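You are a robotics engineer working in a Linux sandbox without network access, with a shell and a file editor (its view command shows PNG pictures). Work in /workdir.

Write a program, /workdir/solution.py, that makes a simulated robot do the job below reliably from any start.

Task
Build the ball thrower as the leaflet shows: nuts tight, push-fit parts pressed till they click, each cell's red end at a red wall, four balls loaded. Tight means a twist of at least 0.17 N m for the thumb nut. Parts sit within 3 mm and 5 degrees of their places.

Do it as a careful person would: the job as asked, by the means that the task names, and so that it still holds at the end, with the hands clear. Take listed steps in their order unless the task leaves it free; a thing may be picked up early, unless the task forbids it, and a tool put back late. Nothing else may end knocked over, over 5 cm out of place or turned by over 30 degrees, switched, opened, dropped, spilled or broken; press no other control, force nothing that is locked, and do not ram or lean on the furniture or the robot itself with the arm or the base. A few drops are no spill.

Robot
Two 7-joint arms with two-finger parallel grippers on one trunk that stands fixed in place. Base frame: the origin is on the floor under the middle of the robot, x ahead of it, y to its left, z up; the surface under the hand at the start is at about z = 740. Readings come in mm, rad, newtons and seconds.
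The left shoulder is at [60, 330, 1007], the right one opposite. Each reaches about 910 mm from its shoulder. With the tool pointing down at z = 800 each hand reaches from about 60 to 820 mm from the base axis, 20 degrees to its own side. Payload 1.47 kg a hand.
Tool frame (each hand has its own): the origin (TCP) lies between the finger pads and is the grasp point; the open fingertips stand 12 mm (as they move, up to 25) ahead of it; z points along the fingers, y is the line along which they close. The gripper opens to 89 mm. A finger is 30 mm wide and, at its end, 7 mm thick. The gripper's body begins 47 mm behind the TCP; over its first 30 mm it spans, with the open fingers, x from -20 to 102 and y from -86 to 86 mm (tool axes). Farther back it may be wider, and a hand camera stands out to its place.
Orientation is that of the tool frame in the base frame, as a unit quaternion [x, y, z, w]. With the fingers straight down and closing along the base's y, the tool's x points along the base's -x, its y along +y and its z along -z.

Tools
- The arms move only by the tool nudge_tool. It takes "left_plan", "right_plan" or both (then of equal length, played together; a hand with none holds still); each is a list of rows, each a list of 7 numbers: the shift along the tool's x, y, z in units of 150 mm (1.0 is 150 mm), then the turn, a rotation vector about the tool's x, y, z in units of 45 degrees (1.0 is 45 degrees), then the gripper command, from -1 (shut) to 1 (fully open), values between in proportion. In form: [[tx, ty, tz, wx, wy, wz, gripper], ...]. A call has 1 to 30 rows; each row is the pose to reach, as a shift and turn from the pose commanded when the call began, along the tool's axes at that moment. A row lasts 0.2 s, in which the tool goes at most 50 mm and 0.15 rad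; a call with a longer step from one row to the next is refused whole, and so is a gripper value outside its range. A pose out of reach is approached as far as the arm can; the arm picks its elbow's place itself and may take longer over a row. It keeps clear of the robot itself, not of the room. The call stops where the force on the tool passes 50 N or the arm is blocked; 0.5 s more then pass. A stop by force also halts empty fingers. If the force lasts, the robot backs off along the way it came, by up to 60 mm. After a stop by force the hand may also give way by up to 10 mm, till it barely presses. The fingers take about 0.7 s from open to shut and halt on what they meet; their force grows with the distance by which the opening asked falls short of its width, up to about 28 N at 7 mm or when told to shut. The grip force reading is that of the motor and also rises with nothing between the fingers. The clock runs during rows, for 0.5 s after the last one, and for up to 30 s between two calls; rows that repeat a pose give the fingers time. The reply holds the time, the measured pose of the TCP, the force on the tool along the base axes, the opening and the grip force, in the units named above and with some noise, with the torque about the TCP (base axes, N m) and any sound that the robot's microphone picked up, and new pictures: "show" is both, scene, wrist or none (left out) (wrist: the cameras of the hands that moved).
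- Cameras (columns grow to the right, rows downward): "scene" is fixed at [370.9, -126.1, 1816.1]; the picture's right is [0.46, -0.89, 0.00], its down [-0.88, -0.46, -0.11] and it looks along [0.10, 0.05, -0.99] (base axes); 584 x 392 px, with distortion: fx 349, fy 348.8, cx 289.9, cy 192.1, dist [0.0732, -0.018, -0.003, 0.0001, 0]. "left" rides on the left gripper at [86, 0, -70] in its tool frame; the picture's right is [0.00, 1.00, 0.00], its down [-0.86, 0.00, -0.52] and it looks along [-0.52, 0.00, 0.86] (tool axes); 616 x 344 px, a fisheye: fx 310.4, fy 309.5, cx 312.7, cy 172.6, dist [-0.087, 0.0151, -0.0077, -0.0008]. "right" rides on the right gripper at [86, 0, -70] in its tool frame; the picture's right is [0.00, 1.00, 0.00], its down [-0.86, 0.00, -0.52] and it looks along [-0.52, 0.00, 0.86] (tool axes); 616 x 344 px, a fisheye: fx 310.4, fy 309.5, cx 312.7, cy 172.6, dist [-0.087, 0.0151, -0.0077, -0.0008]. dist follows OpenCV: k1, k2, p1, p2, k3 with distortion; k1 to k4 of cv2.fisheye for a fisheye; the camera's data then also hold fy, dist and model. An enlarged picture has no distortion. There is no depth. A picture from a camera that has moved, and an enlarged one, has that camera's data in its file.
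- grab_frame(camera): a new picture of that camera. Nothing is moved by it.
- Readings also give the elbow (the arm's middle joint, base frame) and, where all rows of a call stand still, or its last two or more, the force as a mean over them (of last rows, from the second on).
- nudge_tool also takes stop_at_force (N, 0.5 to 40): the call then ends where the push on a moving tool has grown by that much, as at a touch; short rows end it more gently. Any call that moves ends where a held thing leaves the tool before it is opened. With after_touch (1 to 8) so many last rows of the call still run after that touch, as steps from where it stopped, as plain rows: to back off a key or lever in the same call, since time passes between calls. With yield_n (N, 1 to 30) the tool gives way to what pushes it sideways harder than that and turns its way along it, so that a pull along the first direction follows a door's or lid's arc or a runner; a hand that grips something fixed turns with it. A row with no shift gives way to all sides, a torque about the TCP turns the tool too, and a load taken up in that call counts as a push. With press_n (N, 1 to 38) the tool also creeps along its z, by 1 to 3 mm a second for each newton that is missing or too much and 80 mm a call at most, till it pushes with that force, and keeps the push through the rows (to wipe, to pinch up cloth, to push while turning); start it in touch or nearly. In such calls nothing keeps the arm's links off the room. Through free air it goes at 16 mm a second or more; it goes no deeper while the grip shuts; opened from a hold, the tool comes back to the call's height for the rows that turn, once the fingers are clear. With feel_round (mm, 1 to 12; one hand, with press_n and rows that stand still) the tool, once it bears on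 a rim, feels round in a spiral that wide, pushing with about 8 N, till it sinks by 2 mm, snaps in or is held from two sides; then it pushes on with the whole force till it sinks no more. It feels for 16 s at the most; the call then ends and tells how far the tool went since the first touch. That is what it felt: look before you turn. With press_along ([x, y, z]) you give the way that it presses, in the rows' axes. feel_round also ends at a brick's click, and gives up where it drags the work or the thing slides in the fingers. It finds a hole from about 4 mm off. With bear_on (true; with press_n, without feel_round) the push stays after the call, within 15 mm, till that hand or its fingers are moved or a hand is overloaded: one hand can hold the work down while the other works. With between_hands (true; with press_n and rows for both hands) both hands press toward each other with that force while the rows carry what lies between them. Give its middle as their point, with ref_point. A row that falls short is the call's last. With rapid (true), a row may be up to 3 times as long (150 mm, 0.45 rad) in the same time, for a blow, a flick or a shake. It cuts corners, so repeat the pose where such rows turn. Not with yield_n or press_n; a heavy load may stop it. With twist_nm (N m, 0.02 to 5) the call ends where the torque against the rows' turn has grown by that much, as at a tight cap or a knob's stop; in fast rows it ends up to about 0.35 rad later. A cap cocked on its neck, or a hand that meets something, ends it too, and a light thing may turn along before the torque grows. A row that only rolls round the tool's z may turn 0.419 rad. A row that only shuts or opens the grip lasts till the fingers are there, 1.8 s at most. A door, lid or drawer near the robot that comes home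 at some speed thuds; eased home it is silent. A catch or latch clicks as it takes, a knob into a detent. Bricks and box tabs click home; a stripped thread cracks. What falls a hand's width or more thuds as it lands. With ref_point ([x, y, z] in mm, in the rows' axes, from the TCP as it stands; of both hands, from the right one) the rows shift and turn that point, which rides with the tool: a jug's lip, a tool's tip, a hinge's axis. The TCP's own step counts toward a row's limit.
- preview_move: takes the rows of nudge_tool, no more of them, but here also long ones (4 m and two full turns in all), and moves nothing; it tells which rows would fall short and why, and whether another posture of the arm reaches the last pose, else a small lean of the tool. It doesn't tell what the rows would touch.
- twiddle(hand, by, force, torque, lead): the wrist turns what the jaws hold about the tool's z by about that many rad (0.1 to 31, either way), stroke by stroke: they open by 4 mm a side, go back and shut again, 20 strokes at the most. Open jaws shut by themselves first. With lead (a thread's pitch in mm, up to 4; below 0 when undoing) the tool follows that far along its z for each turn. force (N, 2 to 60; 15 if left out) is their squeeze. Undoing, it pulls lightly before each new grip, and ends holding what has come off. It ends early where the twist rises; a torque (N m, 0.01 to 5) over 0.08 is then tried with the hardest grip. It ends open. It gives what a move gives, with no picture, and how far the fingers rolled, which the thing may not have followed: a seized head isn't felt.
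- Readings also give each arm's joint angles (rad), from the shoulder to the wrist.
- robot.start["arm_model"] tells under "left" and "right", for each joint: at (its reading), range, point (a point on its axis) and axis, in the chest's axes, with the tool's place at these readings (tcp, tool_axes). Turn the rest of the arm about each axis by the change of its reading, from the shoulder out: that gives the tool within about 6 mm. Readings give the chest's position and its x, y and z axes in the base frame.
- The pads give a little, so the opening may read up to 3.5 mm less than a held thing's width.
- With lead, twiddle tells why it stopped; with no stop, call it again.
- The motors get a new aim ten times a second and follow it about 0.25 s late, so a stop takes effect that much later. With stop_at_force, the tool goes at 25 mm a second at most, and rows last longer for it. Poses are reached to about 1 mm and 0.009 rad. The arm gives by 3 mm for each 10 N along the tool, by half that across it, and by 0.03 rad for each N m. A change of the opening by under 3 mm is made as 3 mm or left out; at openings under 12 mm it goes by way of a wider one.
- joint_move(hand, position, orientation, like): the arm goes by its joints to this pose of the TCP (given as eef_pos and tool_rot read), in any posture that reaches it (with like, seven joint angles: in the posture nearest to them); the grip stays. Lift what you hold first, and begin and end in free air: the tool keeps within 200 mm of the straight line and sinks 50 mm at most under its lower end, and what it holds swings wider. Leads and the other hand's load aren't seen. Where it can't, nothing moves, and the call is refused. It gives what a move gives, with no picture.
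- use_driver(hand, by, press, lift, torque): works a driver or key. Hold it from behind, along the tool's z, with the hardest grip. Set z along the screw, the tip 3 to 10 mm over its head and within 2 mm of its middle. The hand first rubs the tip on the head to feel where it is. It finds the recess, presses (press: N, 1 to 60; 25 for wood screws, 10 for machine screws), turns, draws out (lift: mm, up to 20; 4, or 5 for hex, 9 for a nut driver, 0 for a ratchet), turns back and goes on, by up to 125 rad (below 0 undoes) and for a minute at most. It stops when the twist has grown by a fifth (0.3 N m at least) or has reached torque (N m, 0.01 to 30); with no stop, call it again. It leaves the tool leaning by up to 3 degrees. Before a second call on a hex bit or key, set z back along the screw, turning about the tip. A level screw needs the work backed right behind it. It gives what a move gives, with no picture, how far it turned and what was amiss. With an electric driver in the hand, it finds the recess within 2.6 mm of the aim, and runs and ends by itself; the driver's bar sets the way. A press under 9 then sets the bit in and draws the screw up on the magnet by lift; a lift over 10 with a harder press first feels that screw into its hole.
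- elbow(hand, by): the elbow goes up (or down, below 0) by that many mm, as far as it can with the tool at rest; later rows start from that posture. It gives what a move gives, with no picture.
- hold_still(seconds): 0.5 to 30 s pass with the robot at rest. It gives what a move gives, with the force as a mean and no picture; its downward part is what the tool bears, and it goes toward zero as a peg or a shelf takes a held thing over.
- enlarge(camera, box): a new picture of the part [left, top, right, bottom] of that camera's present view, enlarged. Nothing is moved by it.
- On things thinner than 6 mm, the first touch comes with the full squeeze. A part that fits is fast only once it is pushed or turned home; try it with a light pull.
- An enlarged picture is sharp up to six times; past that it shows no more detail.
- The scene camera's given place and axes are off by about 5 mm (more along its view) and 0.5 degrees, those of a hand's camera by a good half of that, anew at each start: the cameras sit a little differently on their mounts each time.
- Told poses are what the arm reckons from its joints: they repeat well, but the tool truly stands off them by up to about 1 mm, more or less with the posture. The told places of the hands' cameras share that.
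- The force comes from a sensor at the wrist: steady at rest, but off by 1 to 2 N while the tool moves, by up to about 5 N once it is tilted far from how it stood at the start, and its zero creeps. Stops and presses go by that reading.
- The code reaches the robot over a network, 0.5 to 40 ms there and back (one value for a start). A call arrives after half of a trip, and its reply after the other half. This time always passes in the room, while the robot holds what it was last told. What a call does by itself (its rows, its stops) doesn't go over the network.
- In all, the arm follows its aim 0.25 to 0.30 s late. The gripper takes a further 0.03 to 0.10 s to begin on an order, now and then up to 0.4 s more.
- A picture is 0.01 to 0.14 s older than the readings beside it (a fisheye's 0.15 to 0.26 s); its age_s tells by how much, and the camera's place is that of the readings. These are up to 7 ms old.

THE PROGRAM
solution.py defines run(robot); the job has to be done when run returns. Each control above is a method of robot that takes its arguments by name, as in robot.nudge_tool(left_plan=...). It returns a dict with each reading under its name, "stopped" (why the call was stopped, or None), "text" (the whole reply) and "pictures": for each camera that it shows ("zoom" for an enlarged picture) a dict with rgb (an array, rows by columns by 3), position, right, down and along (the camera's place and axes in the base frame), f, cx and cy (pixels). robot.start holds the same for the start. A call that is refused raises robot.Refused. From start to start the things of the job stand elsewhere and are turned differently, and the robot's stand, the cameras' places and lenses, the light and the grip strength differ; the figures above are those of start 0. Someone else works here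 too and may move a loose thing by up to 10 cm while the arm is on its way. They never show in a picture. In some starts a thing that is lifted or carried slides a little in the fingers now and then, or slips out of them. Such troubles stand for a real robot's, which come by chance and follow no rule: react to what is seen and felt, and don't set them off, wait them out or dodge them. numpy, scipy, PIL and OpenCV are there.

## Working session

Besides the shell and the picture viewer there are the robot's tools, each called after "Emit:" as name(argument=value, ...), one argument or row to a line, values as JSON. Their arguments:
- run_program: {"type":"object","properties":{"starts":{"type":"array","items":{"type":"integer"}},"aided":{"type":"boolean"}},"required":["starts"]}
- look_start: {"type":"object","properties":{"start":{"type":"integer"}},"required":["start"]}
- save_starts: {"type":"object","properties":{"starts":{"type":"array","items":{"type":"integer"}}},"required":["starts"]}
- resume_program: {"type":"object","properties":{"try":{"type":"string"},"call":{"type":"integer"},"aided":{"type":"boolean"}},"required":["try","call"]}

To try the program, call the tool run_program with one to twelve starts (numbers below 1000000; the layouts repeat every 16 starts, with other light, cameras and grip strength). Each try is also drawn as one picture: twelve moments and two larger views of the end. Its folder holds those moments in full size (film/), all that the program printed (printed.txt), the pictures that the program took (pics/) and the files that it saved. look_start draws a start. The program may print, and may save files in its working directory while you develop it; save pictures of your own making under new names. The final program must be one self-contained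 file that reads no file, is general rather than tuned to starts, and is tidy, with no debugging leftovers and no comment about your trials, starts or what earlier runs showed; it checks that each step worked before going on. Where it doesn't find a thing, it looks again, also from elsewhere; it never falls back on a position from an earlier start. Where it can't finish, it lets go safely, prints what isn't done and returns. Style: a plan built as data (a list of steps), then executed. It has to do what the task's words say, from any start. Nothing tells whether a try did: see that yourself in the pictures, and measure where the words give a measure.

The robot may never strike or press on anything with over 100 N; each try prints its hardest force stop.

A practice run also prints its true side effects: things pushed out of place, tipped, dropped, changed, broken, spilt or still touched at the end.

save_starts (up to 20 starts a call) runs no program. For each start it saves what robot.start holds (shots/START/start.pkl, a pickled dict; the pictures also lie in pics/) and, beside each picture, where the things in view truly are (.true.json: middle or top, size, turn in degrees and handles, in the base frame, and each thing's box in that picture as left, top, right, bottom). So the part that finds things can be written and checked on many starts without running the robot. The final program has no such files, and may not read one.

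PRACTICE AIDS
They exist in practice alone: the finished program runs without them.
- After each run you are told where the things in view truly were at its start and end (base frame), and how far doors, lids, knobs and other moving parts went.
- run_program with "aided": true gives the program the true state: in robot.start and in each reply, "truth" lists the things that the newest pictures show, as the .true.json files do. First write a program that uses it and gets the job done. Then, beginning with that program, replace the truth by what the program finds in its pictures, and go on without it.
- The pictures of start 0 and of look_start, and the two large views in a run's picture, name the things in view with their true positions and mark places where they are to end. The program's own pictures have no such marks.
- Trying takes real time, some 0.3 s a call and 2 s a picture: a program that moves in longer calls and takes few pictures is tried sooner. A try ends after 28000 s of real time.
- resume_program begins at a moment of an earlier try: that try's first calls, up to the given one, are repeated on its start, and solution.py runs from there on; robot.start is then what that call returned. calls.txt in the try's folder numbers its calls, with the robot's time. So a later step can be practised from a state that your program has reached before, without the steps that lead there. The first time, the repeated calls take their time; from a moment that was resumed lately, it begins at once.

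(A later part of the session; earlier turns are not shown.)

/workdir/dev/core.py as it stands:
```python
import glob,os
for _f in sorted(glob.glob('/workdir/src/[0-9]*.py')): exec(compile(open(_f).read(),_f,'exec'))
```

```bash
cd /workdir && cat dev/x3.py dev/x5.py dev/x_common.py dev/mkresume.py
```

```text
P=lambda x,y,z,R=np.eye(3):Pose((x,y,z),R)
SEATS=[(MOTOR,P(47.5,-50,18),12,0),(MOTOR,P(-47.5,-50,18),12,0),(SPACER,P(96,-50,18),47,0),(SPACER,P(-96,-50,18),47,0),(PLATE,P(0,-50,49),36,0),(NUT,P(96,-50,54),11,0),(NUT,P(-96,-50,54),11,0),
(WHEEL,P(-47.5,-50,68),17,25),(WHEEL,P(47.5,-50,68),17,25),(CELL,P(-78,16,28.7,turn(Y,90)),17,25),(CELL,P(-78,56,28.7,turn(Y,90)),17,25),(BOARD,P(78,38,18),6,25),(KNOB,P(88,38,36.5),12,20),(SERVO,P(0,61.5,35.5),16,20),(FEEDER,P(0,6,18),9,25),(TUBE,P(0,6,107.4),10,20)]+[(BALL,P(0,6,242),0,0)]*4
def pad(t,m): 
    c=t.corners; return c+m*unit(c-c.mean(0))
def upright_to(pose,seat,kind):
    if kind.period: return min((spun(seat,a) for a in range(0,360,kind.period)),key=lambda s:s.gap(pose)[1])
    rel=seat.R.T@pose.R
    return spun(seat,np.degrees(np.arctan2(rel[1,0]-rel[0,1],rel[0,0]+rel[1,1])))
def screw(b,arm,part,tag):
    global VERBOSE
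    axis=arm.pose
    for n in range(10):
        arm.grip(NUT.width+9); arm.roll(arm.roll_room()[0]); arm.play([arm.aim]*2)
        v=arm.look_at(pad(part,15)); occ=[arm.fingers]+b.solids(part)
        pose,q=fit(v,NUT.shape,part.pose,(1,1,2,.5,.5,.5),occ); part.pose=pose
        inhand=arm.pose.inverse()(pose(NUT.grip))
        print('  stroke',n,'nut in base',b.base.pose.inverse()(pose.p),round(q,2),'in hand',inhand,'tcp z',arm.pose.p[2])
        if n in(0,3): overlay(tag+f'n{n}',v,[part.solid],occ)
        arm.aim=arm.pose
        arm.move(Pose(np.r_[pose.p[:2],pose(NUT.grip)[2]+finger_reach(25)-5],down(lean_and_yaw(arm.pose.R)[1])))
        arm.grip(0); a=arm.roll_room()[1]; VERBOSE=True
        r=arm.roll(a,sink=a/6.28*1.0+(0.5 if n==0 else 0),twist_nm=0.25); print('   left',arm.roll_room()); 
        if r['stopped']:
            arm.play([arm.aim]*3); 
            for _ in range(3):
                if arm.roll_room()[1]>0.2: arm.roll(0.1,pace=0.03); 
            VERBOSE=False; break
        VERBOSE=False
def one(b,k):
    global VERBOSE
    kind,seat,entry,press=SEATS[k]; tag=f's{k:02d}'
    part=next(t for t in b.things if t.kind is kind and not t.fitted)
    g=b.choose_grasp(part,b.base.pose*seat,entry,b.arms); arm=g.arm
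    part.pose=spun(part.pose,g.pick_spin); tool=part.pose*g.hold
    print(kind.name,arm.side,'cost',g.cost,'lean',angle_between(tool.R[:,2],-Z))
    arm.opening=min(kind.width+14,FULL_OPENING)
    rise=part.corners[:,2].max()+15-tool(hand_shape(round(arm.opening)).points)[:,2].min()
    if abs(arm.readings[arm.side+'_joint angles'][2])>0.45: arm.move(arm.aim.shifted(60*Z)); arm.swing(arm.aim)
    b.travel(arm,tool.shifted(rise*Z))
    v=arm.look_at(pad(part,12)); occ=[arm.fingers]+b.solids(part)
    pose,q=fit(v,kind.shape,part.pose,(3,3,0.5,0.2,0.2,2),occ); print(' lying',rel(pose,part.pose),round(q,2)); part.pose=pose
    overlay(tag+'a',v,[part.solid],occ)
    tool=part.pose*g.hold; arm.aim=arm.pose
    arm.move(tool,pace=5,stop_at_force=6); print('  at grasp',rel(arm.pose,tool))
    arm.grip(0); held=arm.pose.inverse()*part.pose; held.p[1]=0 
    print(' width',arm.width,'F',arm.force,'held',held.p,'t',arm.readings['time_s'])
    S=spun(b.base.pose*seat,g.place_spin); b.things.remove(part)
    b.travel(arm,S.shifted((entry+9)*Z)*held.inverse(),load=(kind.shape,held)); 
    def measure(name):
        nonlocal held
        part.pose=arm.pose*held
        v=arm.look_at(np.vstack([pad(part,15),S.p+[[45,45,0],[-45,-45,0],[45,-45,0],[-45,45,0]]])); occ=[arm.fingers]+b.solids(b.base)
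        base,qb=fit(v,BASE.shape,b.base.pose,(2,2,1.0,.2,.2,.5),occ+[part.solid])
        pose,q=fit(v,kind.shape,part.pose,(1.5,.5,.6,.5,1.2,.5),occ+[(BASE.shape,base)],axes=arm.pose.R)
        T=upright_to(pose,base*seat,kind)
        print(' ',name,'base',rel(base,b.base.pose),round(qb,2),'held moved',rel(pose,arm.pose*Pose(held.p,held.R)),round(q,2),'| part-seat',base.R.T@(pose.p-T.p),rel(pose,T)[3:],'w',arm.width)
        overlay(tag+name,v,[(BASE.shape,base),(kind.shape,pose)],occ)
        held=arm.pose.inverse()*pose
        return T
    T=measure('b'); goal=T*held.inverse(); off=lambda:np.r_[b.base.pose.R.T@(arm.pose.p-goal.p),rel(arm.pose,goal)[3:]]
    arm.aim=arm.pose; arm.go(goal.shifted((entry+6)*Z),goal.shifted((entry+3)*Z),pace=3); print('  above: off',off())
    if kind is not BALL:
        arm.aim=arm.pose
        arm.move(goal.shifted((entry+1.5)*Z),goal.shifted(-2*Z),pace=3,stop_at_force=4)
        print('  after touch: off',off())
        along=list(arm.aim.R.T@-Z)
        if not press and off()[2]>(7 if kind is NUT else 3):
            arm.play([arm.aim]*8,press_n=10,press_along=along,feel_round=2); print('  after feel: off',off())
        if press:
            for f in (6,11,16,21,26,31):
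                arm.heard=''
                arm.play([arm.aim]*6,press_n=f,press_along=list(arm.aim.R.T@-Z)); print('  after press: off',off())
                if 'click' in arm.heard: break
            arm.play([arm.aim]*5,press_n=1,press_along=list(arm.aim.R.T@-Z)); print('  relaxed: off',off())
        measure('c')
        if kind is NUT:
            part.pose=arm.pose*held; screw(b,arm,part,tag)
    arm.grip(kind.width+8); here=arm.aim
    print('  opened: off',off()); arm.move(here.shifted(35*Z),pace=15,rest=2)
    part.pose=T; part.fitted=True
    if kind is not BALL:
        b.things.append(part)
        v=arm.look_at(np.vstack([pad(part,15),S.p+[[45,45,0],[-45,-45,0],[45,-45,0],[-45,45,0]]])); occ=[arm.fingers]+b.solids(b.base,part)
        base,qb=fit(v,BASE.shape,b.base.pose,(2,2,1.0,.2,.2,.5),occ+[part.solid]); T=upright_to(T,base*seat,kind)
        pose,q=fit(v,kind.shape,T,(.5,.5,3,1,1,1),occ+[(BASE.shape,base)],reach=6)
        print('  final base',rel(base,b.base.pose),round(qb,2),'part-seat',base.R.T@(pose.p-T.p),rel(pose,T)[3:],round(q,2))
        overlay(tag+'d',v,[(BASE.shape,base),(kind.shape,pose)],occ)
        part.pose=b.base.pose*base.inverse()*pose
        if qb>0.35:
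            new=Pose(np.r_[base.p[:2],b.base.pose.p[2]],turn(Z,base.heading)); mv=new*b.base.pose.inverse()
            for t in b.things:
                if t.fitted or t is b.base: t.pose=mv*t.pose
    else:
        overlay(tag+'d',arm.look(),[])
def run(robot):
    if BLOB: b,first=load_state(robot,BLOB)
    else:
        b=Builder(robot); lay_out(b,Pose((513.66,-47.26,748),turn(Z,-88.33))); first=0
        for a in b.arms: print(a.calibrate(a.lens),a.mount.p)
    for a in b.arms: b.park(a)
    for k in range(first,LAST):
        dump_state(b,k); t=time.time(); one(b,k); print('  real',round(time.time()-t))
    dump_state(b,LAST)
LAST=20
import os
P=lambda x,y,z,R=np.eye(3):Pose((x,y,z),R)
SEATS=[(CELL,P(-78,16,29,turn(Y,90)),17,25),(CELL,P(-78,56,29,turn(Y,90)),17,25),(BOARD,P(78,38,18),6,25),(KNOB,P(88,38,36.5),12,20),(SERVO,P(0,61.5,43),9,20),(FEEDER,P(0,6,18),9,25),(TUBE,P(0,6,107.4),10,20)]+[(BALL,P(0,6,236),0,0)]*2
def pad(t,m): 
    c=t.corners; return c+m*unit(c-c.mean(0))
def upright_to(pose,seat,kind):
    if kind.period: return min((spun(seat,a) for a in range(0,360,kind.period)),key=lambda s:s.gap(pose)[1])
    rel=seat.R.T@pose.R
    return spun(seat,np.degrees(np.arctan2(rel[1,0]-rel[0,1],rel[0,0]+rel[1,1])))
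def one(b,k,V):
    global VERBOSE
    kind,seat,entry,press=SEATS[k]; tag=f's{k:02d}'
    part=next(t for t in b.things if t.kind is kind and not t.fitted)
    g=b.choose_grasp(part,b.base.pose*seat,entry,b.arms); arm=g.arm
    part.pose=spun(part.pose,g.pick_spin); tool=part.pose*g.hold
    print(kind.name,arm.side,'cost',g.cost,'lean',angle_between(tool.R[:,2],-Z))
    arm.opening=min(kind.width+14,FULL_OPENING)
    rise=part.corners[:,2].max()+15-tool(hand_shape(round(arm.opening)).points)[:,2].min()
    if abs(arm.readings[arm.side+'_joint angles'][2])>0.45: arm.move(arm.aim.shifted(60*Z)); arm.swing(arm.aim)
    b.travel(arm,tool.shifted(rise*Z))
    v=arm.look_at(pad(part,12)); occ=[arm.fingers]+b.solids(part)
    pose,q=fit(v,kind.shape,part.pose,(3,3,0.5,0.2,0.2,2),occ); print(' lying',rel(pose,part.pose),round(q,2)); part.pose=pose
    overlay(tag+'a',v,[part.solid],occ)
    if q<0.3: print('MISSING'); b.things.remove(part); return
    tool=part.pose*g.hold; arm.aim=arm.pose
    arm.move(tool,pace=5,stop_at_force=6)
    arm.grip(0); held=arm.pose.inverse()*part.pose; held.p[1]=0 
    print(' width',arm.width,'F',arm.force,'held',held.p,'t',arm.readings['time_s'])
    S=spun(b.base.pose*seat,g.place_spin); b.things.remove(part)
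    try: b.travel(arm,S.shifted((entry+9)*Z)*held.inverse(),load=(kind.shape,held)); 
    except Trouble as e:
        print('TROUBLE',e); overlay(tag+'x',arm.look(),[]); return
    def measure(name):
        nonlocal held
        part.pose=arm.pose*held
        v=arm.look_at(np.vstack([pad(part,15),S.p+[[45,45,0],[-45,-45,0],[45,-45,0],[-45,45,0]]])); occ=[arm.fingers]+b.solids(b.base)
        base,qb=fit(v,BASE.shape,b.base.pose,(2,2,1.0,.2,.2,.5),occ+[part.solid])
        pose,q=fit(v,kind.shape,part.pose,(1.5,.5,1,.5,2,.5),occ+[(BASE.shape,base)],axes=arm.pose.R)
        T=upright_to(pose,base*seat,kind)
        print(' ',name,'base',rel(base,b.base.pose),round(qb,2),'held moved',rel(arm.pose*Pose((arm.pose.inverse()*pose).p),arm.pose*Pose(held.p))[:3],round(q,2),'| part-seat',base.R.T@(pose.p-T.p),rel(pose,T)[3:],'w',arm.width)
        overlay(tag+name,v,[(BASE.shape,base),(kind.shape,pose)],occ)
        held=arm.pose.inverse()*pose
        return T
    T=measure('b'); goal=T*held.inverse(); off=lambda:np.r_[b.base.pose.R.T@(arm.pose.p-goal.p),rel(arm.pose,goal)[3:]]
    out=unit((goal.p-arm.shoulder)*[1,1,0]); err=out*0.7*(1 if V>=3 else 0); aimed=goal.shifted(err)
    if kind is CELL:
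        sgn=-1 if k==0 else 1; ax=T.R[:,2]*sgn; corner=T.p+ax*32-5*Z; about=np.cross(Z,ax)
        tilt=lambda p,up,back:p.changed(np.r_[up*Z-back*ax,about*np.radians(9)],corner)
        arm.aim=arm.pose; arm.go(tilt(goal,entry+3,3),pace=3); arm.aim=arm.pose
        arm.move(tilt(goal,entry-5,3),pace=3,stop_at_force=3); print('  tilted in: off',rel(arm.pose,tilt(goal,entry-5,0)))
        arm.aim=arm.pose; VERBOSE=True
        arm.move(tilt(goal,entry-5,-4),pace=0.5,stop_at_force=2); slid=(arm.pose.p-tilt(goal,entry-5,0).p)@ax; print('  slid to',slid,'sgn',sgn); VERBOSE=False
        overlay(tag+'t',arm.look_at(pad(part,15)),[])
        aimed=goal.shifted((slid-0.4)*ax); arm.aim=arm.pose
        arm.move(aimed.shifted((entry-5)*Z),pace=1,stop_at_force=4); print('  levelled: off',off())
        arm.aim=arm.pose; arm.move(aimed.shifted(-2*Z),pace=2,stop_at_force=4)
    else:
        arm.aim=arm.pose; arm.go(aimed.shifted((entry+6)*Z),aimed.shifted((entry+3)*Z),pace=3); print('  above: off',off())
        if kind is not BALL:
            arm.aim=arm.pose
            arm.move(aimed.shifted((entry+1.5)*Z),aimed.shifted(-3*Z),pace=2,stop_at_force=4)
    if kind is not BALL:
        print('  after touch: off',off())
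        along=lambda:list(arm.aim.R.T@-Z); arm.heard=''
        if V%3==0:
            for f in (7,12,15,18,21,24):
                arm.play([arm.aim]*7,press_n=f,press_along=along(),yield_n=1.5); print('  after press: off',off())
                if 'snap' in arm.heard: break
        if V%3==1:
            for f in (22,22):
                arm.play([arm.aim]*8,press_n=f,press_along=along(),feel_round=2); print('  after feel: off',off())
                if 'snap' in arm.heard: break
        if V%3==2:
            VERBOSE=True
            for f in (5,8,8,11,13,15,17,19,21,23,24,24,24):
                F=arm.force; more=f-F[2]; d=0.12*F*[1,1,0]-(0.28*Z+0.07*out)*more
                arm.play([arm.aim.shifted(d)]); print('  after step: off',off())
                if 'snap' in arm.heard: break
            VERBOSE=False
        snapped='snap' in arm.heard
        arm.play([arm.aim]*5,press_n=1,press_along=along()); print('  relaxed: off',off(),'SNAPPED' if snapped else 'NO SNAP')
        measure('c')
    arm.grip(kind.width+8); here=arm.aim
    arm.move(here.shifted(35*Z),pace=15,rest=2)
    part.pose=T; part.fitted=True
    if kind is not BALL:
        b.things.append(part)
        v=arm.look_at(np.vstack([pad(part,15),S.p+[[45,45,0],[-45,-45,0],[45,-45,0],[-45,45,0]]])); occ=[arm.fingers]+b.solids(b.base,part)
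        base,qb=fit(v,BASE.shape,b.base.pose,(2,2,1.0,.2,.2,.5),occ+[part.solid]); T=upright_to(T,base*seat,kind)
        pose,q=fit(v,kind.shape,T,(.5,.5,3,1,1,1),occ+[(BASE.shape,base)],reach=6)
        print('  final base',rel(base,b.base.pose),round(qb,2),'part-seat',base.R.T@(pose.p-T.p),rel(pose,T)[3:],round(q,2))
        overlay(tag+'d',v,[(BASE.shape,base),(kind.shape,pose)],occ)
        part.pose=b.base.pose*base.inverse()*pose
        if qb>0.35:
            new=Pose(np.r_[base.p[:2],b.base.pose.p[2]],turn(Z,base.heading)); mv=new*b.base.pose.inverse()
            for t in b.things:
                if t.fitted or t is b.base: t.pose=mv*t.pose
    else:
        overlay(tag+'d',arm.look(),[])
def run(robot):
    b=Builder(robot); lay_out(b,Pose((513.66,-47.26,748),turn(Z,-88.33))); first=0
    V=int(np.argmin(np.linalg.norm(np.array([[372.9,118.9,1071.9],[364.8,141.5,1086.8],[418.1,198.9,1075.0],[445.9,122.8,1051.3],[443.6,132.4,998.5],[375.3,111.3,1076.2]])-b.arms[0].pose.p,axis=1)))
    print('cwd',os.getcwd(),'V',V)
    for a in b.arms: print(a.calibrate(a.lens),a.mount.p)
    for a in b.arms: b.park(a)
    for k in range(first,len(SEATS)):
        dump_state(b,k); t=time.time(); one(b,k,V); print('  real',round(time.time()-t))
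    for a in b.arms: b.park(a)
import pickle, time
_log=open('log.txt','w')
def print(*a): _log.write(' '.join(str(x) for x in a)+'\n'); _log.flush()
def swivel(arm):
    t=arm.pose; w=t.p-247*t.R[:,2]-arm.shoulder; e=np.array(arm.readings[arm.side+'_elbow'])-arm.shoulder
    u=unit(w); up=unit(Z-u*u[2]); side=np.cross(up,u)*arm.sign
    return np.degrees(np.arctan2(e@side,e@up))
def posture(arm): return f"{arm.side} sw {swivel(arm):.1f} el {np.array(arm.readings[arm.side+'_elbow'])} q {np.array(arm.readings[arm.side+'_joint angles'])}"
np.set_printoptions(precision=2, suppress=True, linewidth=200)
LAY=[(BASE,0,0,0,0),(PLATE,170,35,10,90),(MOTOR,-170,5,0,0),(MOTOR,-230,5,0,0),(SPACER,-170,-60,0,0),(SPACER,-225,-60,0,0),(NUT,-290,-55,0,0),(NUT,-350,-55,0,0),
(WHEEL,245,155,0,0),(WHEEL,335,155,0,0),(CELL,330,0,9.2,0),(CELL,330,-55,9.2,0),(BOARD,255,15,0,0),(KNOB,255,77,0,0),(SERVO,245,-55,0,0),(FEEDER,-175,85,0,0),(TUBE,-85,165,0,0)]+[(BALL,x,y,20,0) for x in(-250,-320) for y in (85,155)]
def lay_out(b,O):
    b.things=[Thing(k,O*Pose((x,y,z),turn(Z,a)@(turn(Y,90) if k is CELL else np.eye(3)))) for k,x,y,z,a in LAY]; b.base=b.things[0]; b.level=O.p[2]
def rel(a,b):
    return np.r_[b.inverse()(a.p),np.degrees(Rotation.from_matrix(b.R.T@a.R).as_rotvec())]
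_call=Arm.call
def _logged(self,name,**a):
    r=_call(self,name,**a)
    if name not in('grab_frame','enlarge'):
        extra={k:v for k,v in a.items() if not k.endswith('_plan') and k not in('press_along','like','position','orientation')}
        lines=[l for l in r['text'].split('\n') if not l.startswith(('left_','right_','time_s','chest')) and 'joints allow' not in l]
        if extra or r['stopped'] or VERBOSE or any('ound' in l for l in lines): print(f"   [{r['time_s']:.1f}] {name} {extra} pos {self.pose.p} F {self.force} M {np.array(r[self.side+'_moment'])} w {self.width} g {r[self.side+'_grasp_force']} |",' / '.join(lines).replace('the force on the tool changed by as much as was asked; the commanded pose now lies on the row\'s line, as far along as the tool got','touch')[:400])
    return r
Arm.call=_logged
VERBOSE=False
def overlay(name,v,things,occ=()):
    im=(255*(v.rgb/255.)**0.65).astype(np.uint8).copy()
    for (sh,po),col in zip(things,[(0,255,255),(255,0,255),(255,255,0)]*9):
        P,T=edge_points(v,sh,po,[t for t in things if t[1] is not po]+list(occ),3000)
        for q in v.project(po(P)): cv2.circle(im,tuple((q*16).astype(int)),13,col,-1,cv2.LINE_AA,4)
    cv2.imwrite(name+'.png',im[::-1,::-1,::-1]); v.smooth={}
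    pickle.dump(dict(view={k:(x if not isinstance(x,Pose) else (x.p,x.R)) for k,x in v.__dict__.items()},poses=[(p.p,p.R) for _,p in things],occ=[(p.p,p.R) for _,p in occ]),open(name+'.pk','wb'))
import base64
CALLS=[0]
_logged2=Arm.call
def _counted(self,name,**a):
    CALLS[0]+=1; return _logged2(self,name,**a)
Arm.call=_counted
KN={k.name:k for k in list(globals().values()) if isinstance(k,Kind)}
def dump_state(b,step):
    pp=lambda p:(p.p,p.R)
    S=dict(calls=CALLS[0],step=step,level=b.level,things=[(t.kind.name,pp(t.pose),t.fitted) for t in b.things],
           arms=[(pp(a.mount),pp(a.aim),a.opening) for a in b.arms])
    pickle.dump(S,open(f'state{step:02d}.pk','wb')); print(f'=== step {step} after call {CALLS[0]} t={b.arms[0].readings["time_s"]}',*[posture(a) for a in b.arms])
def load_state(robot,blob):
    S,start=pickle.loads(base64.b64decode(blob)); start['pictures']={k:{**v,'rgb':np.zeros((344,616,3),np.uint8)} for k,v in start['pictures'].items()}
    robot.start={**start,**{k:v for k,v in robot.start.items() if k!='pictures'}}
    b=Builder(robot); b.level=S['level']; b.things=[Thing(KN[n],Pose(*p),f) for n,p,f in S['things']]; b.base=b.things[0]; CALLS[0]=S['calls']
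    for a,(m,aim,o) in zip(b.arms,S['arms']): a.mount,a.aim,a.opening=Pose(*m),Pose(*aim),o
    return b,S['step']
BLOB=None
import sys,pickle,base64,glob
run,step=sys.argv[1],int(sys.argv[2])
S=pickle.load(open(f'/workdir/runs/{run}/state{step:02d}.pk','rb')); st=pickle.load(open('/workdir/shots/0/start.pkl','rb'))
st=dict(arm_model=st['arm_model'],pictures={k:{a:b for a,b in v.items() if a!='rgb'} for k,v in st['pictures'].items()},**{'chest position':st['chest position']})
open('/workdir/dev/x_blob.py','w').write('BLOB=%r\n'%base64.b64encode(pickle.dumps((S,st))))
print('resume',run,'call',S['calls'])
```

View /workdir/start0/pics/000_scene.png

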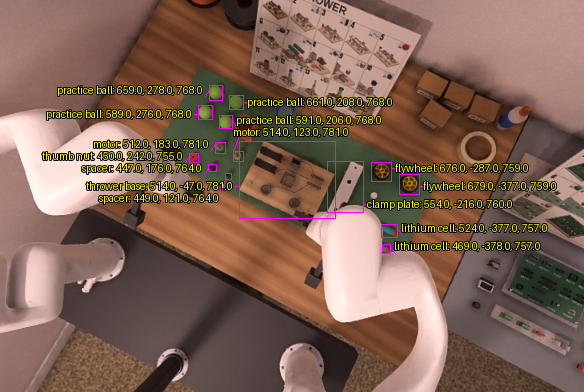

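```bash
cd /workdir && ls runs | tr '\n' ' '; echo; ls pics dev/*.png 2>/dev/null | head -30; cat dev/t14.py dev/t10.py dev/sh.py; ls runs/019_start16 | tr '\n' ' ' | head -c 1500
```

```text
002_start0 003_start0 004_start0 005_start0 006_start0 007_start0 008_start0 009_start0 010_start0 011_start0 012_start0 013_start16 014_start0 014_start1 014_start2 014_start3 015_start16 016_start16 017_start16 019_start112 019_start32 019_start48 019_start64 019_start80 019_start96 020_start0 020_start1 020_start12 020_start13 020_start4 020_start5 020_start64 020_start7 020_start9 020_start96 
pics:
__name__='x'; exec(open('/workdir/dev/t10.py').read())
import glob,os
@functools.lru_cache(None)
def picmap(run):
    num=lambda f:int(''.join(c for c in os.path.basename(f).split('_')[0] if c.isdigit()))
    vs=sorted(num(f) for f in glob.glob(f'/workdir/runs/{run}/v*.pk')); ps=sorted((f[:-4] for f in glob.glob(f'/workdir/runs/{run}/pics/*.png') if num(f)>0),key=num)
    if len(vs)!=len(ps): print('picture count differs',len(vs),len(ps))
    return dict(zip(vs,ps))
def getv(run,n):
    side,m,green,pose,w=pickle.load(open(f'/workdir/runs/{run}/v{n:03d}.pk','rb'))[:5]
    v=View(load(picmap(run)[n]),Pose(m),green); v.n=n; v.fingers=(hand_shape(round(w),False),Pose(*pose)); return v
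def wides(run): return [n for n,f in picmap(run).items() if not f.endswith('zoom')]
def draw(v,things,occ=(),k=1):
    im=cv2.resize((255*(v.rgb/255.)**0.65).astype(np.uint8),None,fx=k,fy=k,interpolation=cv2.INTER_CUBIC)
    for (sh,po),col in zip(things,[(255,0,255),(0,255,255),(255,255,0)]*9):
        P,T=edge_points(v,sh,po,[t for t in things if t[1] is not po]+list(occ),3000)
        for q in v.project(po(P)): cv2.circle(im,tuple((((q+.5)*k-.5)*16).astype(int)),13,col,-1,cv2.LINE_AA,4)
    return im[::-1,::-1,::-1]
def gm(v,c): return np.repeat(((v.gains[c]+1)*127).astype(np.uint8)[...,None],3,2)[::-1,::-1]
import sys,pickle,json,time
sys.path.insert(0,'/workdir/dev')
exec(open('/workdir/dev/core.py').read())
np.set_printoptions(precision=2,suppress=True,linewidth=200)
KN={'base':BASE,'plate':PLATE,'motor':MOTOR,'spacer':SPACER,'nut':NUT,'wheel':WHEEL,'cell':CELL,'board':BOARD,'knob':KNOB,'servo':SERVO,'feeder':FEEDER,'tube':TUBE,'ball':BALL}
LAY=[('base',0,0,0,0),('plate',170,35.5,10,90),('motor',-170,5.5,0,0),('motor',-230,5.5,0,0),('spacer',-170,-59,0,0),('spacer',-225,-59,0,0),('nut',-289,-54,0,0),('nut',-349,-54,0,0),
('wheel',245,155.5,0,0),('wheel',335,155.5,0,0),('cell',330,0.4,9.2,0),('cell',330,-54.6,9.2,0),('board',255,15.3,0,0),('knob',255,77.3,0,0),('servo',245,-54.6,0,0),('feeder',-175.3,84.5,0,0),('tube',-86.4,164,0,0)]+[('ball',x,y,20,0) for x in(-250,-320) for y in (85,155)]
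def truth(i):
    T={}
    for c in ['scene','left','right']:
        for t in json.load(open(f'/workdir/shots/{i%16}/pics/000_{c}.true.json'))['things']: T.setdefault(t['name'],set()).add(tuple(t['centre']))
    b=np.array(list(T['thrower base'])[0]); b[2]=748
    w=np.mean(list(T['flywheel']),0); n=np.mean(list(T['thumb nut']),0); d=w-n
    yaw=np.degrees(np.arctan2(d[1],d[0])-np.arctan2(155.5+54,290+319))
    O=Pose(b,turn(Z,yaw))
    return [(KN[n],O*Pose((x,y,z),turn(Z,a)@(turn(Y,90) if n=='cell' else np.eye(3)))) for n,x,y,z,a in LAY]
def load(f):
    j=json.load(open(f+'.json')); j['rgb']=cv2.imread(f+'.png')[...,::-1]; return j
if __name__=='__main__':
    for k in KN.values(): print(k.name,[R[2] for R in rests(k)])
    rows=[]
    for s,c in ((96,'left'),(64,'right'),(9,'right')):
        v=View(pickle.load(open(f'/workdir/shots/{s}/start.pkl','rb'))['pictures'][c]); print(v.mat)
        ims=[v.rgb[...,::-1]]+[np.repeat(((v.gain(c)+1)*127).astype(np.uint8)[...,None],3,2) for c in range(1,12)]
        rows+=[np.hstack(ims[:6]),np.hstack(ims[6:])]
    cv2.imwrite('/tmp/o.png',cv2.resize(np.vstack(rows),None,fx=.52,fy=.52,interpolation=cv2.INTER_AREA))
import sys,numpy as np
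from PIL import Image,ImageDraw
cols=int(sys.argv[1]); size=int(sys.argv[2]); ims=[]
for f in sys.argv[3:]:
    im=Image.open(f).convert('RGB'); im.thumbnail((size,size)); c=Image.new('RGB',(size,im.size[1])); c.paste(im); ImageDraw.Draw(c).text((4,4),f[-22:],fill=(255,255,0)); ims.append(np.array(c))
h=max(i.shape[0] for i in ims); ims=[np.pad(i,((0,h-i.shape[0]),(0,0),(0,0))) for i in ims]; ims+=[np.zeros_like(ims[0])]*(-len(ims)%cols)
Image.fromarray(np.vstack([np.hstack(ims[i:i+cols]) for i in range(0,len(ims),cols)])).save('/tmp/o.png')ls: cannot access 'runs/019_start16': No such file or directory
```

```bash
cd /workdir && ls runs/*/s1[6-9]d.png runs/019*/s0[78]d.png 2>/dev/null; grep -n "ball" -A8 runs/019_start32/log.txt | head -60; cat dev/core.py
```

```text
runs/019_start112/s07d.png
runs/019_start112/s08d.png
runs/019_start32/s07d.png
runs/019_start32/s08d.png
runs/019_start48/s07d.png
runs/019_start48/s08d.png
runs/019_start64/s07d.png
runs/019_start64/s08d.png
runs/019_start80/s07d.png
runs/019_start80/s08d.png
runs/019_start96/s07d.png
runs/019_start96/s08d.png
172:ball left cost 4.771324353871895 lean 0.00011459665254114654
173-   [209.9] joint_move {'hand': 'left'} pos [ 514.4  -47.3 1073.4] F [ 0.3 -0.1  0. ] M [0.01 0.05 0.  ] w 54.0 g 0.1 | 
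174- lying [ 1.07  0.26 -0.25  0.    0.    0.  ] 0.92
175-   [216.4] nudge_tool {'stop_at_force': 6} pos [591.6 206.  786.8] F [ 0.1 -0.3  0.5] M [0.04 0.02 0.01] w 54.0 g 0.1 | 
176- width 32.0 F [-0.1  0.   0.2] held [-0.09  0.   19.05] t 217.9
177-  b base [ 0.   -0.22  0.89  0.03 -0.09  0.05] 0.53 held moved [-3.19  0.6  -2.74] 0.25 | part-seat [-1.47  2.8  10.4 ] [ 0.49 -0.02 -0.  ] w 31.6
178-  above: off [0.39 0.43 2.99 0.26 0.31 0.11]
179-  real 31
180-=== step 8 after call 143 t=226.2 left sw 2.3 el [ 190.1  229.9 1255.2] q [ 0.63  0.41  0.09  1.3  -0.03  1.43 -1.88] right sw 1.0 el [ -67.  -335.  1275.9] q [ 0.03 -0.62 -0.02  2.48 -0.01  1.28 -2.34]
181:ball left cost 4.982368294145405 lean 0.00011459665254114654
182- lying [ 0.99  0.53 -0.34  0.    0.    0.  ] 0.93
183-   [234.8] nudge_tool {'stop_at_force': 6} pos [661.1 208.4 785.9] F [0.3 0.  0.4] M [0.01 0.05 0.02] w 53.6 g 0.0 | 
184- width 33.2 F [-0.2  0.1 -0.2] held [ 0.48  0.   18.44] t 236.4
185-  b base [ 0.55  0.33  1.42  0.11 -0.11  0.07] 0.51 held moved [-0.83 -0.39  1.94] 0.25 | part-seat [-0.98  1.05  6.1 ] [0.06 0.08 0.  ] w 33.2
186-  above: off [-0.22 -0.94  2.7   0.08  0.   -0.  ]
187-  real 28
188-   [246.4] joint_move {'hand': 'left'} pos [ 359.5  300.4 1006.5] F [-0.1  0.2  0.1] M [-0.03 -0.01  0.  ] w 47.6 g 0.0 | 
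import glob,os
for _f in sorted(glob.glob('/workdir/src/[0-9]*.py')): exec(compile(open(_f).read(),_f,'exec'))
```

```bash
cd /workdir && python3 dev/sh.py 3 600 runs/019_start32/s07{a,b,d}.png runs/019_start32/s08{a,b,d}.png && cp /tmp/o.png /tmp/o1.png; ls runs/019_start32 runs/019_start32/film | tr '\n' ' '
```

```text
runs/019_start32: calls.txt film film.png log.txt pics printed.txt s00a.pk s00a.png s00b.pk s00b.png s00c.pk s00c.png s00d.pk s00d.png s00t.pk s00t.png s01a.pk s01a.png s01b.pk s01b.png s01c.pk s01c.png s01d.pk s01d.png s01t.pk s01t.png s02a.pk s02a.png s02b.pk s02b.png s02c.pk s02c.png s02d.pk s02d.png s03a.pk s03a.png s03b.pk s03b.png s03c.pk s03c.png s03d.pk s03d.png s04a.pk s04a.png s04b.pk s04b.png s04c.pk s04c.png s04d.pk s04d.png s05a.pk s05a.png s05b.pk s05b.png s05c.pk s05c.png s05d.pk s05d.png s06a.pk s06a.png s06b.pk s06b.png s06c.pk s06c.png s06d.pk s06d.png s07a.pk s07a.png s07b.pk s07b.png s07d.pk s07d.png s08a.pk s08a.png s08b.pk s08b.png s08d.pk s08d.png solution.py state00.pk state01.pk state02.pk state03.pk state04.pk state05.pk state06.pk state07.pk state08.pk  runs/019_start32/film: 00_0s.png 01_23s.png 02_46s.png 03_57s.png 04_76s.png 05_94s.png 06_112s.png 07_136s.png 08_163s.png 09_182s.png 10_214s.png 11_246s.png 
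```

View /tmp/o1.png

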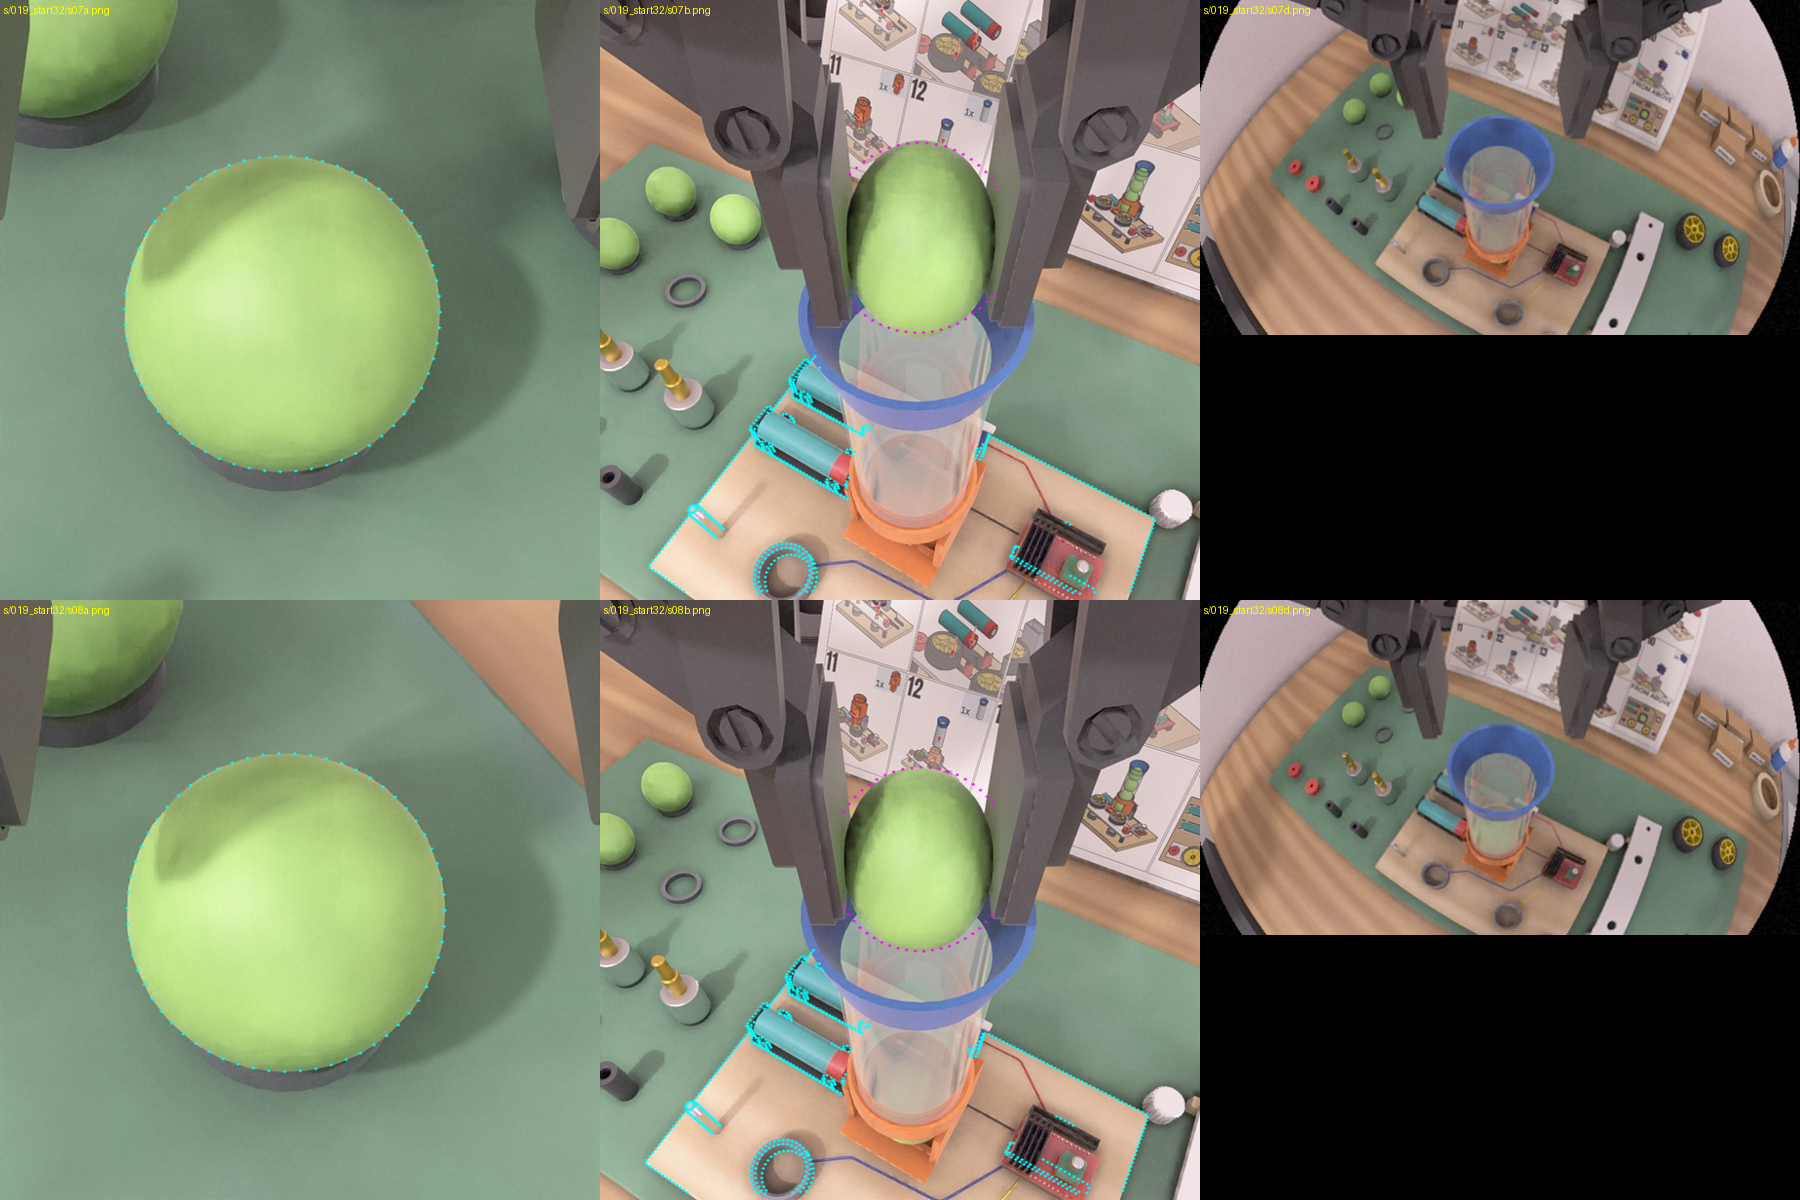

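```bash
cd /workdir && cat runs/01[2-9]*/log.txt runs/012*/printed.txt 2>/dev/null | grep '|' | grep nudge_tool | sed 's/.*| //' | sed -E 's/[-0-9.]+/N/g' | sort | uniq -c | sort -rn | head -40
```

```text
    293 
     51 stops so far: N, the hardest at N N
     40 stopped in row N (right hand): touch
     24 heard: snap
     11 stopped in row N (left hand): touch
     10 the right tool went since the first touch: [N, N, N] / heard: snap / stopped in row N (right hand): it sank and bears again, or is held from two sides; the commanded pose is now the measured one
      8 the left tool went since the first touch: [N, N, N]
      2 stops so far: N, the hardest at N N / stopped in row N (right hand): touch
      2 stops so far: N, the hardest at N N / stopped in row N (left hand): touch
      2 heard: snap / stops so far: N, the hardest at N N
      1 the left forearm leant on something, up to N N / hardest press of base, trunk or arm so far: N N / stops so far: N / stopped in row N (left hand): the arm was blocked (forearm on something outside); the commanded pose is now the measured one
      1 stops so far: N, the hardest at N N / stopped in row N (right hand): the force on the tool passed its limit at N N (the readings are from after the stop); the commanded pose is now the measured one
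      1 stopped in row N (right hand): the held thing left the tool; the commanded pose is now the measured one
      1 heard: thud / stopped in row N (left hand): the held thing left the tool; the commanded pose is now the measured one
      1 heard: snap, snap / stops so far: N, the hardest at N N
      1 heard: snap, snap
      1 heard: pop
```

```bash
cd /workdir && grep -l "stroke" runs/*/log.txt runs/*/printed.txt; f=$(grep -l "stroke" runs/*/log.txt runs/*/printed.txt | tail -1); grep -n "stroke 6" -A22 $f | cut -c1-330 | head -60
```

```text
runs/010_start0/printed.txt
runs/013_start16/printed.txt
101:  stroke 6 nut in base [ 95.01 -49.86  55.5 ] 0.69 in hand [ 0.12 -0.6  19.3 ] tcp z 832.5
102-   [227.2] nudge_tool {'twist_nm': 0.25} pos [ 466.5 -144.   832.9] F [-0.3 -0.1  0.3] M [ 0.   -0.04 -0.02] w 24.8 g 27.7 | 
103-   left (-5.257, 0.34299999999999997)
104-  stroke 7 nut in base [ 94.89 -50.18  54.7 ] 0.71 in hand [-0.07  0.43 20.01] tcp z 832.4
105-   [236.0] nudge_tool {'twist_nm': 0.25} pos [ 468.2 -142.6  831.9] F [-0.5  1.4  0.3] M [-0.04  0.1  -0.29] w 23.2 g 28.0 | stopped in row 6 (left hand): the torque grew by the amount asked; the commanded pose is now the measured one
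106-   left (-1.8609999999999998, 3.739)
107-   [237.2] nudge_tool {} pos [ 468.1 -142.7  831.9] F [ 0.3  1.5 -0.1] M [ 0.2   0.07 -0.11] w 23.2 g 27.8 | 
108-   [238.6] nudge_tool {} pos [ 467.7 -143.   831.8] F [0.8 0.1 0.1] M [ 0.15 -0.11  0.25] w 23.2 g 28.3 | 
109-   [240.0] nudge_tool {} pos [ 467.2 -143.3  831.8] F [-0.1  0.   0.4] M [-0.06 -0.11  0.38] w 23.2 g 27.8 | 
110-   [241.4] nudge_tool {} pos [ 467.1 -143.3  831.8] F [-0.7 -0.1  0.7] M [-0.05 -0.03  0.46] w 23.2 g 27.6 | 
111-  final base [-0.62 -0.64 -0.37 -0.44 -0.36 -0.15] 0.75 part-seat [ 0.01 -0.33 -0.5 ] [ 0.12 -0.93  0.  ] 0.8
112-  real 240
113-=== step 6 after call 139 t=243.9
114-thumb nut left cost 2.795898096212227 lean 0.00011459665254114654
115- lying [ 0.24  0.29  0.17 -0.1   0.21  0.  ] 0.77
116-   [252.7] nudge_tool {'stop_at_force': 6} pos [447.6 301.1 776.4] F [-0.1 -0.3  0.4] M [ 0.05 -0.01  0.01] w 39.6 g 0.1 | 
117-  at grasp [ 0.67  0.49  0.35 -0.06 -0.05  0.23]
118- width 24.0 F [-0.5 -0.1  0.2] held [-0.39  0.   28.33] t 253.9
119-  b base [-1.   -0.95 -0.85 -0.16  0.07 -0.  ] 0.55 held moved [ 0.54  0.56  0.06  0.56 -0.33  0.  ] 0.67 | part-seat [ 0.07  1.7  20.22] [ 0.54 -0.56  0.  ] w 24.0
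120-  above: off [ 0.12 -0.03 14.4  -0.    0.07  0.  ]
121-   [260.1] nudge_tool {'stop_at_force': 4} pos [459.7  48.5 836.4] F [0.  0.1 0.7] M [0.04 0.03 0.02] w 24.0 g 27.8 | stopped in row 5 (left hand): the force on the tool changed by as much as was asked; the commanded pose now lies on the row's line, as far along as the tool got
122-  after touch: off [-0.18 -0.02  6.7   0.11  0.1   0.  ]
123-  c base [-0.92 -0.87 -0.44 -0.33 -0.05  0.05] 0.55 held moved [-0.51  0.02  0.1   0.07 -0.15  0.  ] 0.65 | part-seat [ 0.12 -0.68  6.44] [-0.02 -0.25  0.  ] w 24.0
--
142:  stroke 6 nut in base [-98.54 -49.28  55.14] 0.76 in hand [ 0.35  0.26 19.96] tcp z 832.8
143-   [332.9] nudge_tool {'twist_nm': 0.25} pos [462.4  50.7 831.9] F [ 0.3 -0.3  0.5] M [ 0.06 -0.06  0.03] w 24.4 g 27.8 | 
144-   left (-5.226, 0.37399999999999967)
145-  stroke 7 nut in base [-99.13 -48.61  54.31] 0.78 in hand [ 1.11  0.41 19.1 ] tcp z 831.1
146-   [341.4] nudge_tool {'twist_nm': 0.25} pos [461.7  51.3 832.3] F [-0.6 -0.2  0.4] M [ 0.04  0.17 -0.17] w 23.2 g 28.3 | stopped in row 5 (left hand): the torque grew by the amount asked; the commanded pose is now the measured one
147-   left (-1.5419999999999998, 4.058)
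148-   [342.6] nudge_tool {} pos [461.8  51.6 832.3] F [-0.8 -3.5  0.5] M [ 0.31  0.07 -0.03] w 23.2 g 28.1 | 
149-   [343.9] nudge_tool {} pos [462.6  52.  832.3] F [ 0.1 -0.8  0.2] M [-0.06  0.08  0.44] w 23.2 g 28.5 | 
150-   [345.3] nudge_tool {} pos [463.1  52.4 832.2] F [0.1 1.7 0.2] M [-0.06  0.03  0.49] w 23.6 g 28.0 | 
151-   [346.7] nudge_tool {} pos [462.4  52.4 832.2] F [-0.4  0.6  0.3] M [ 0.18 -0.03  0.29] w 24.0 g 27.7 | 
152-  final base [-2.98 -0.15 -0.03  0.21  0.55 -1.23] 0.61 part-seat [-0.41 -0.   -0.45] [-0.57  0.22  0.  ] 0.8
153-  real 176
154-=== step 7 after call 211 t=349.7
155-flywheel right cost 3.565845749457676 lean 0.00011459665254114654
156-   [355.5] nudge_tool {} pos [404.1 157.8 940.6] F [-0.1 -0.2  0.3] M [0.03 0.   0.01] w 33.2 g 0.1 | the left forearm leant on something, up to 50 N / hardest press of base, trunk or arm so far: 49 N / stops so far: 1 / stopped in row 13 (left hand): the arm was blocked (forearm on something outside); the commanded pose is 
157-Traceback (most recent call last):
158-  File "<frozen runpy>", line 203, in _run_module_as_main
159-  File "<frozen runpy>", line 88, in _run_code
162-  File "solution.py", line 956, in run
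163-    dump_state(b,k); t=time.time(); one(b,k); print('  real',round(time.time()-t))
164-                                    ~~~^^^^^
```

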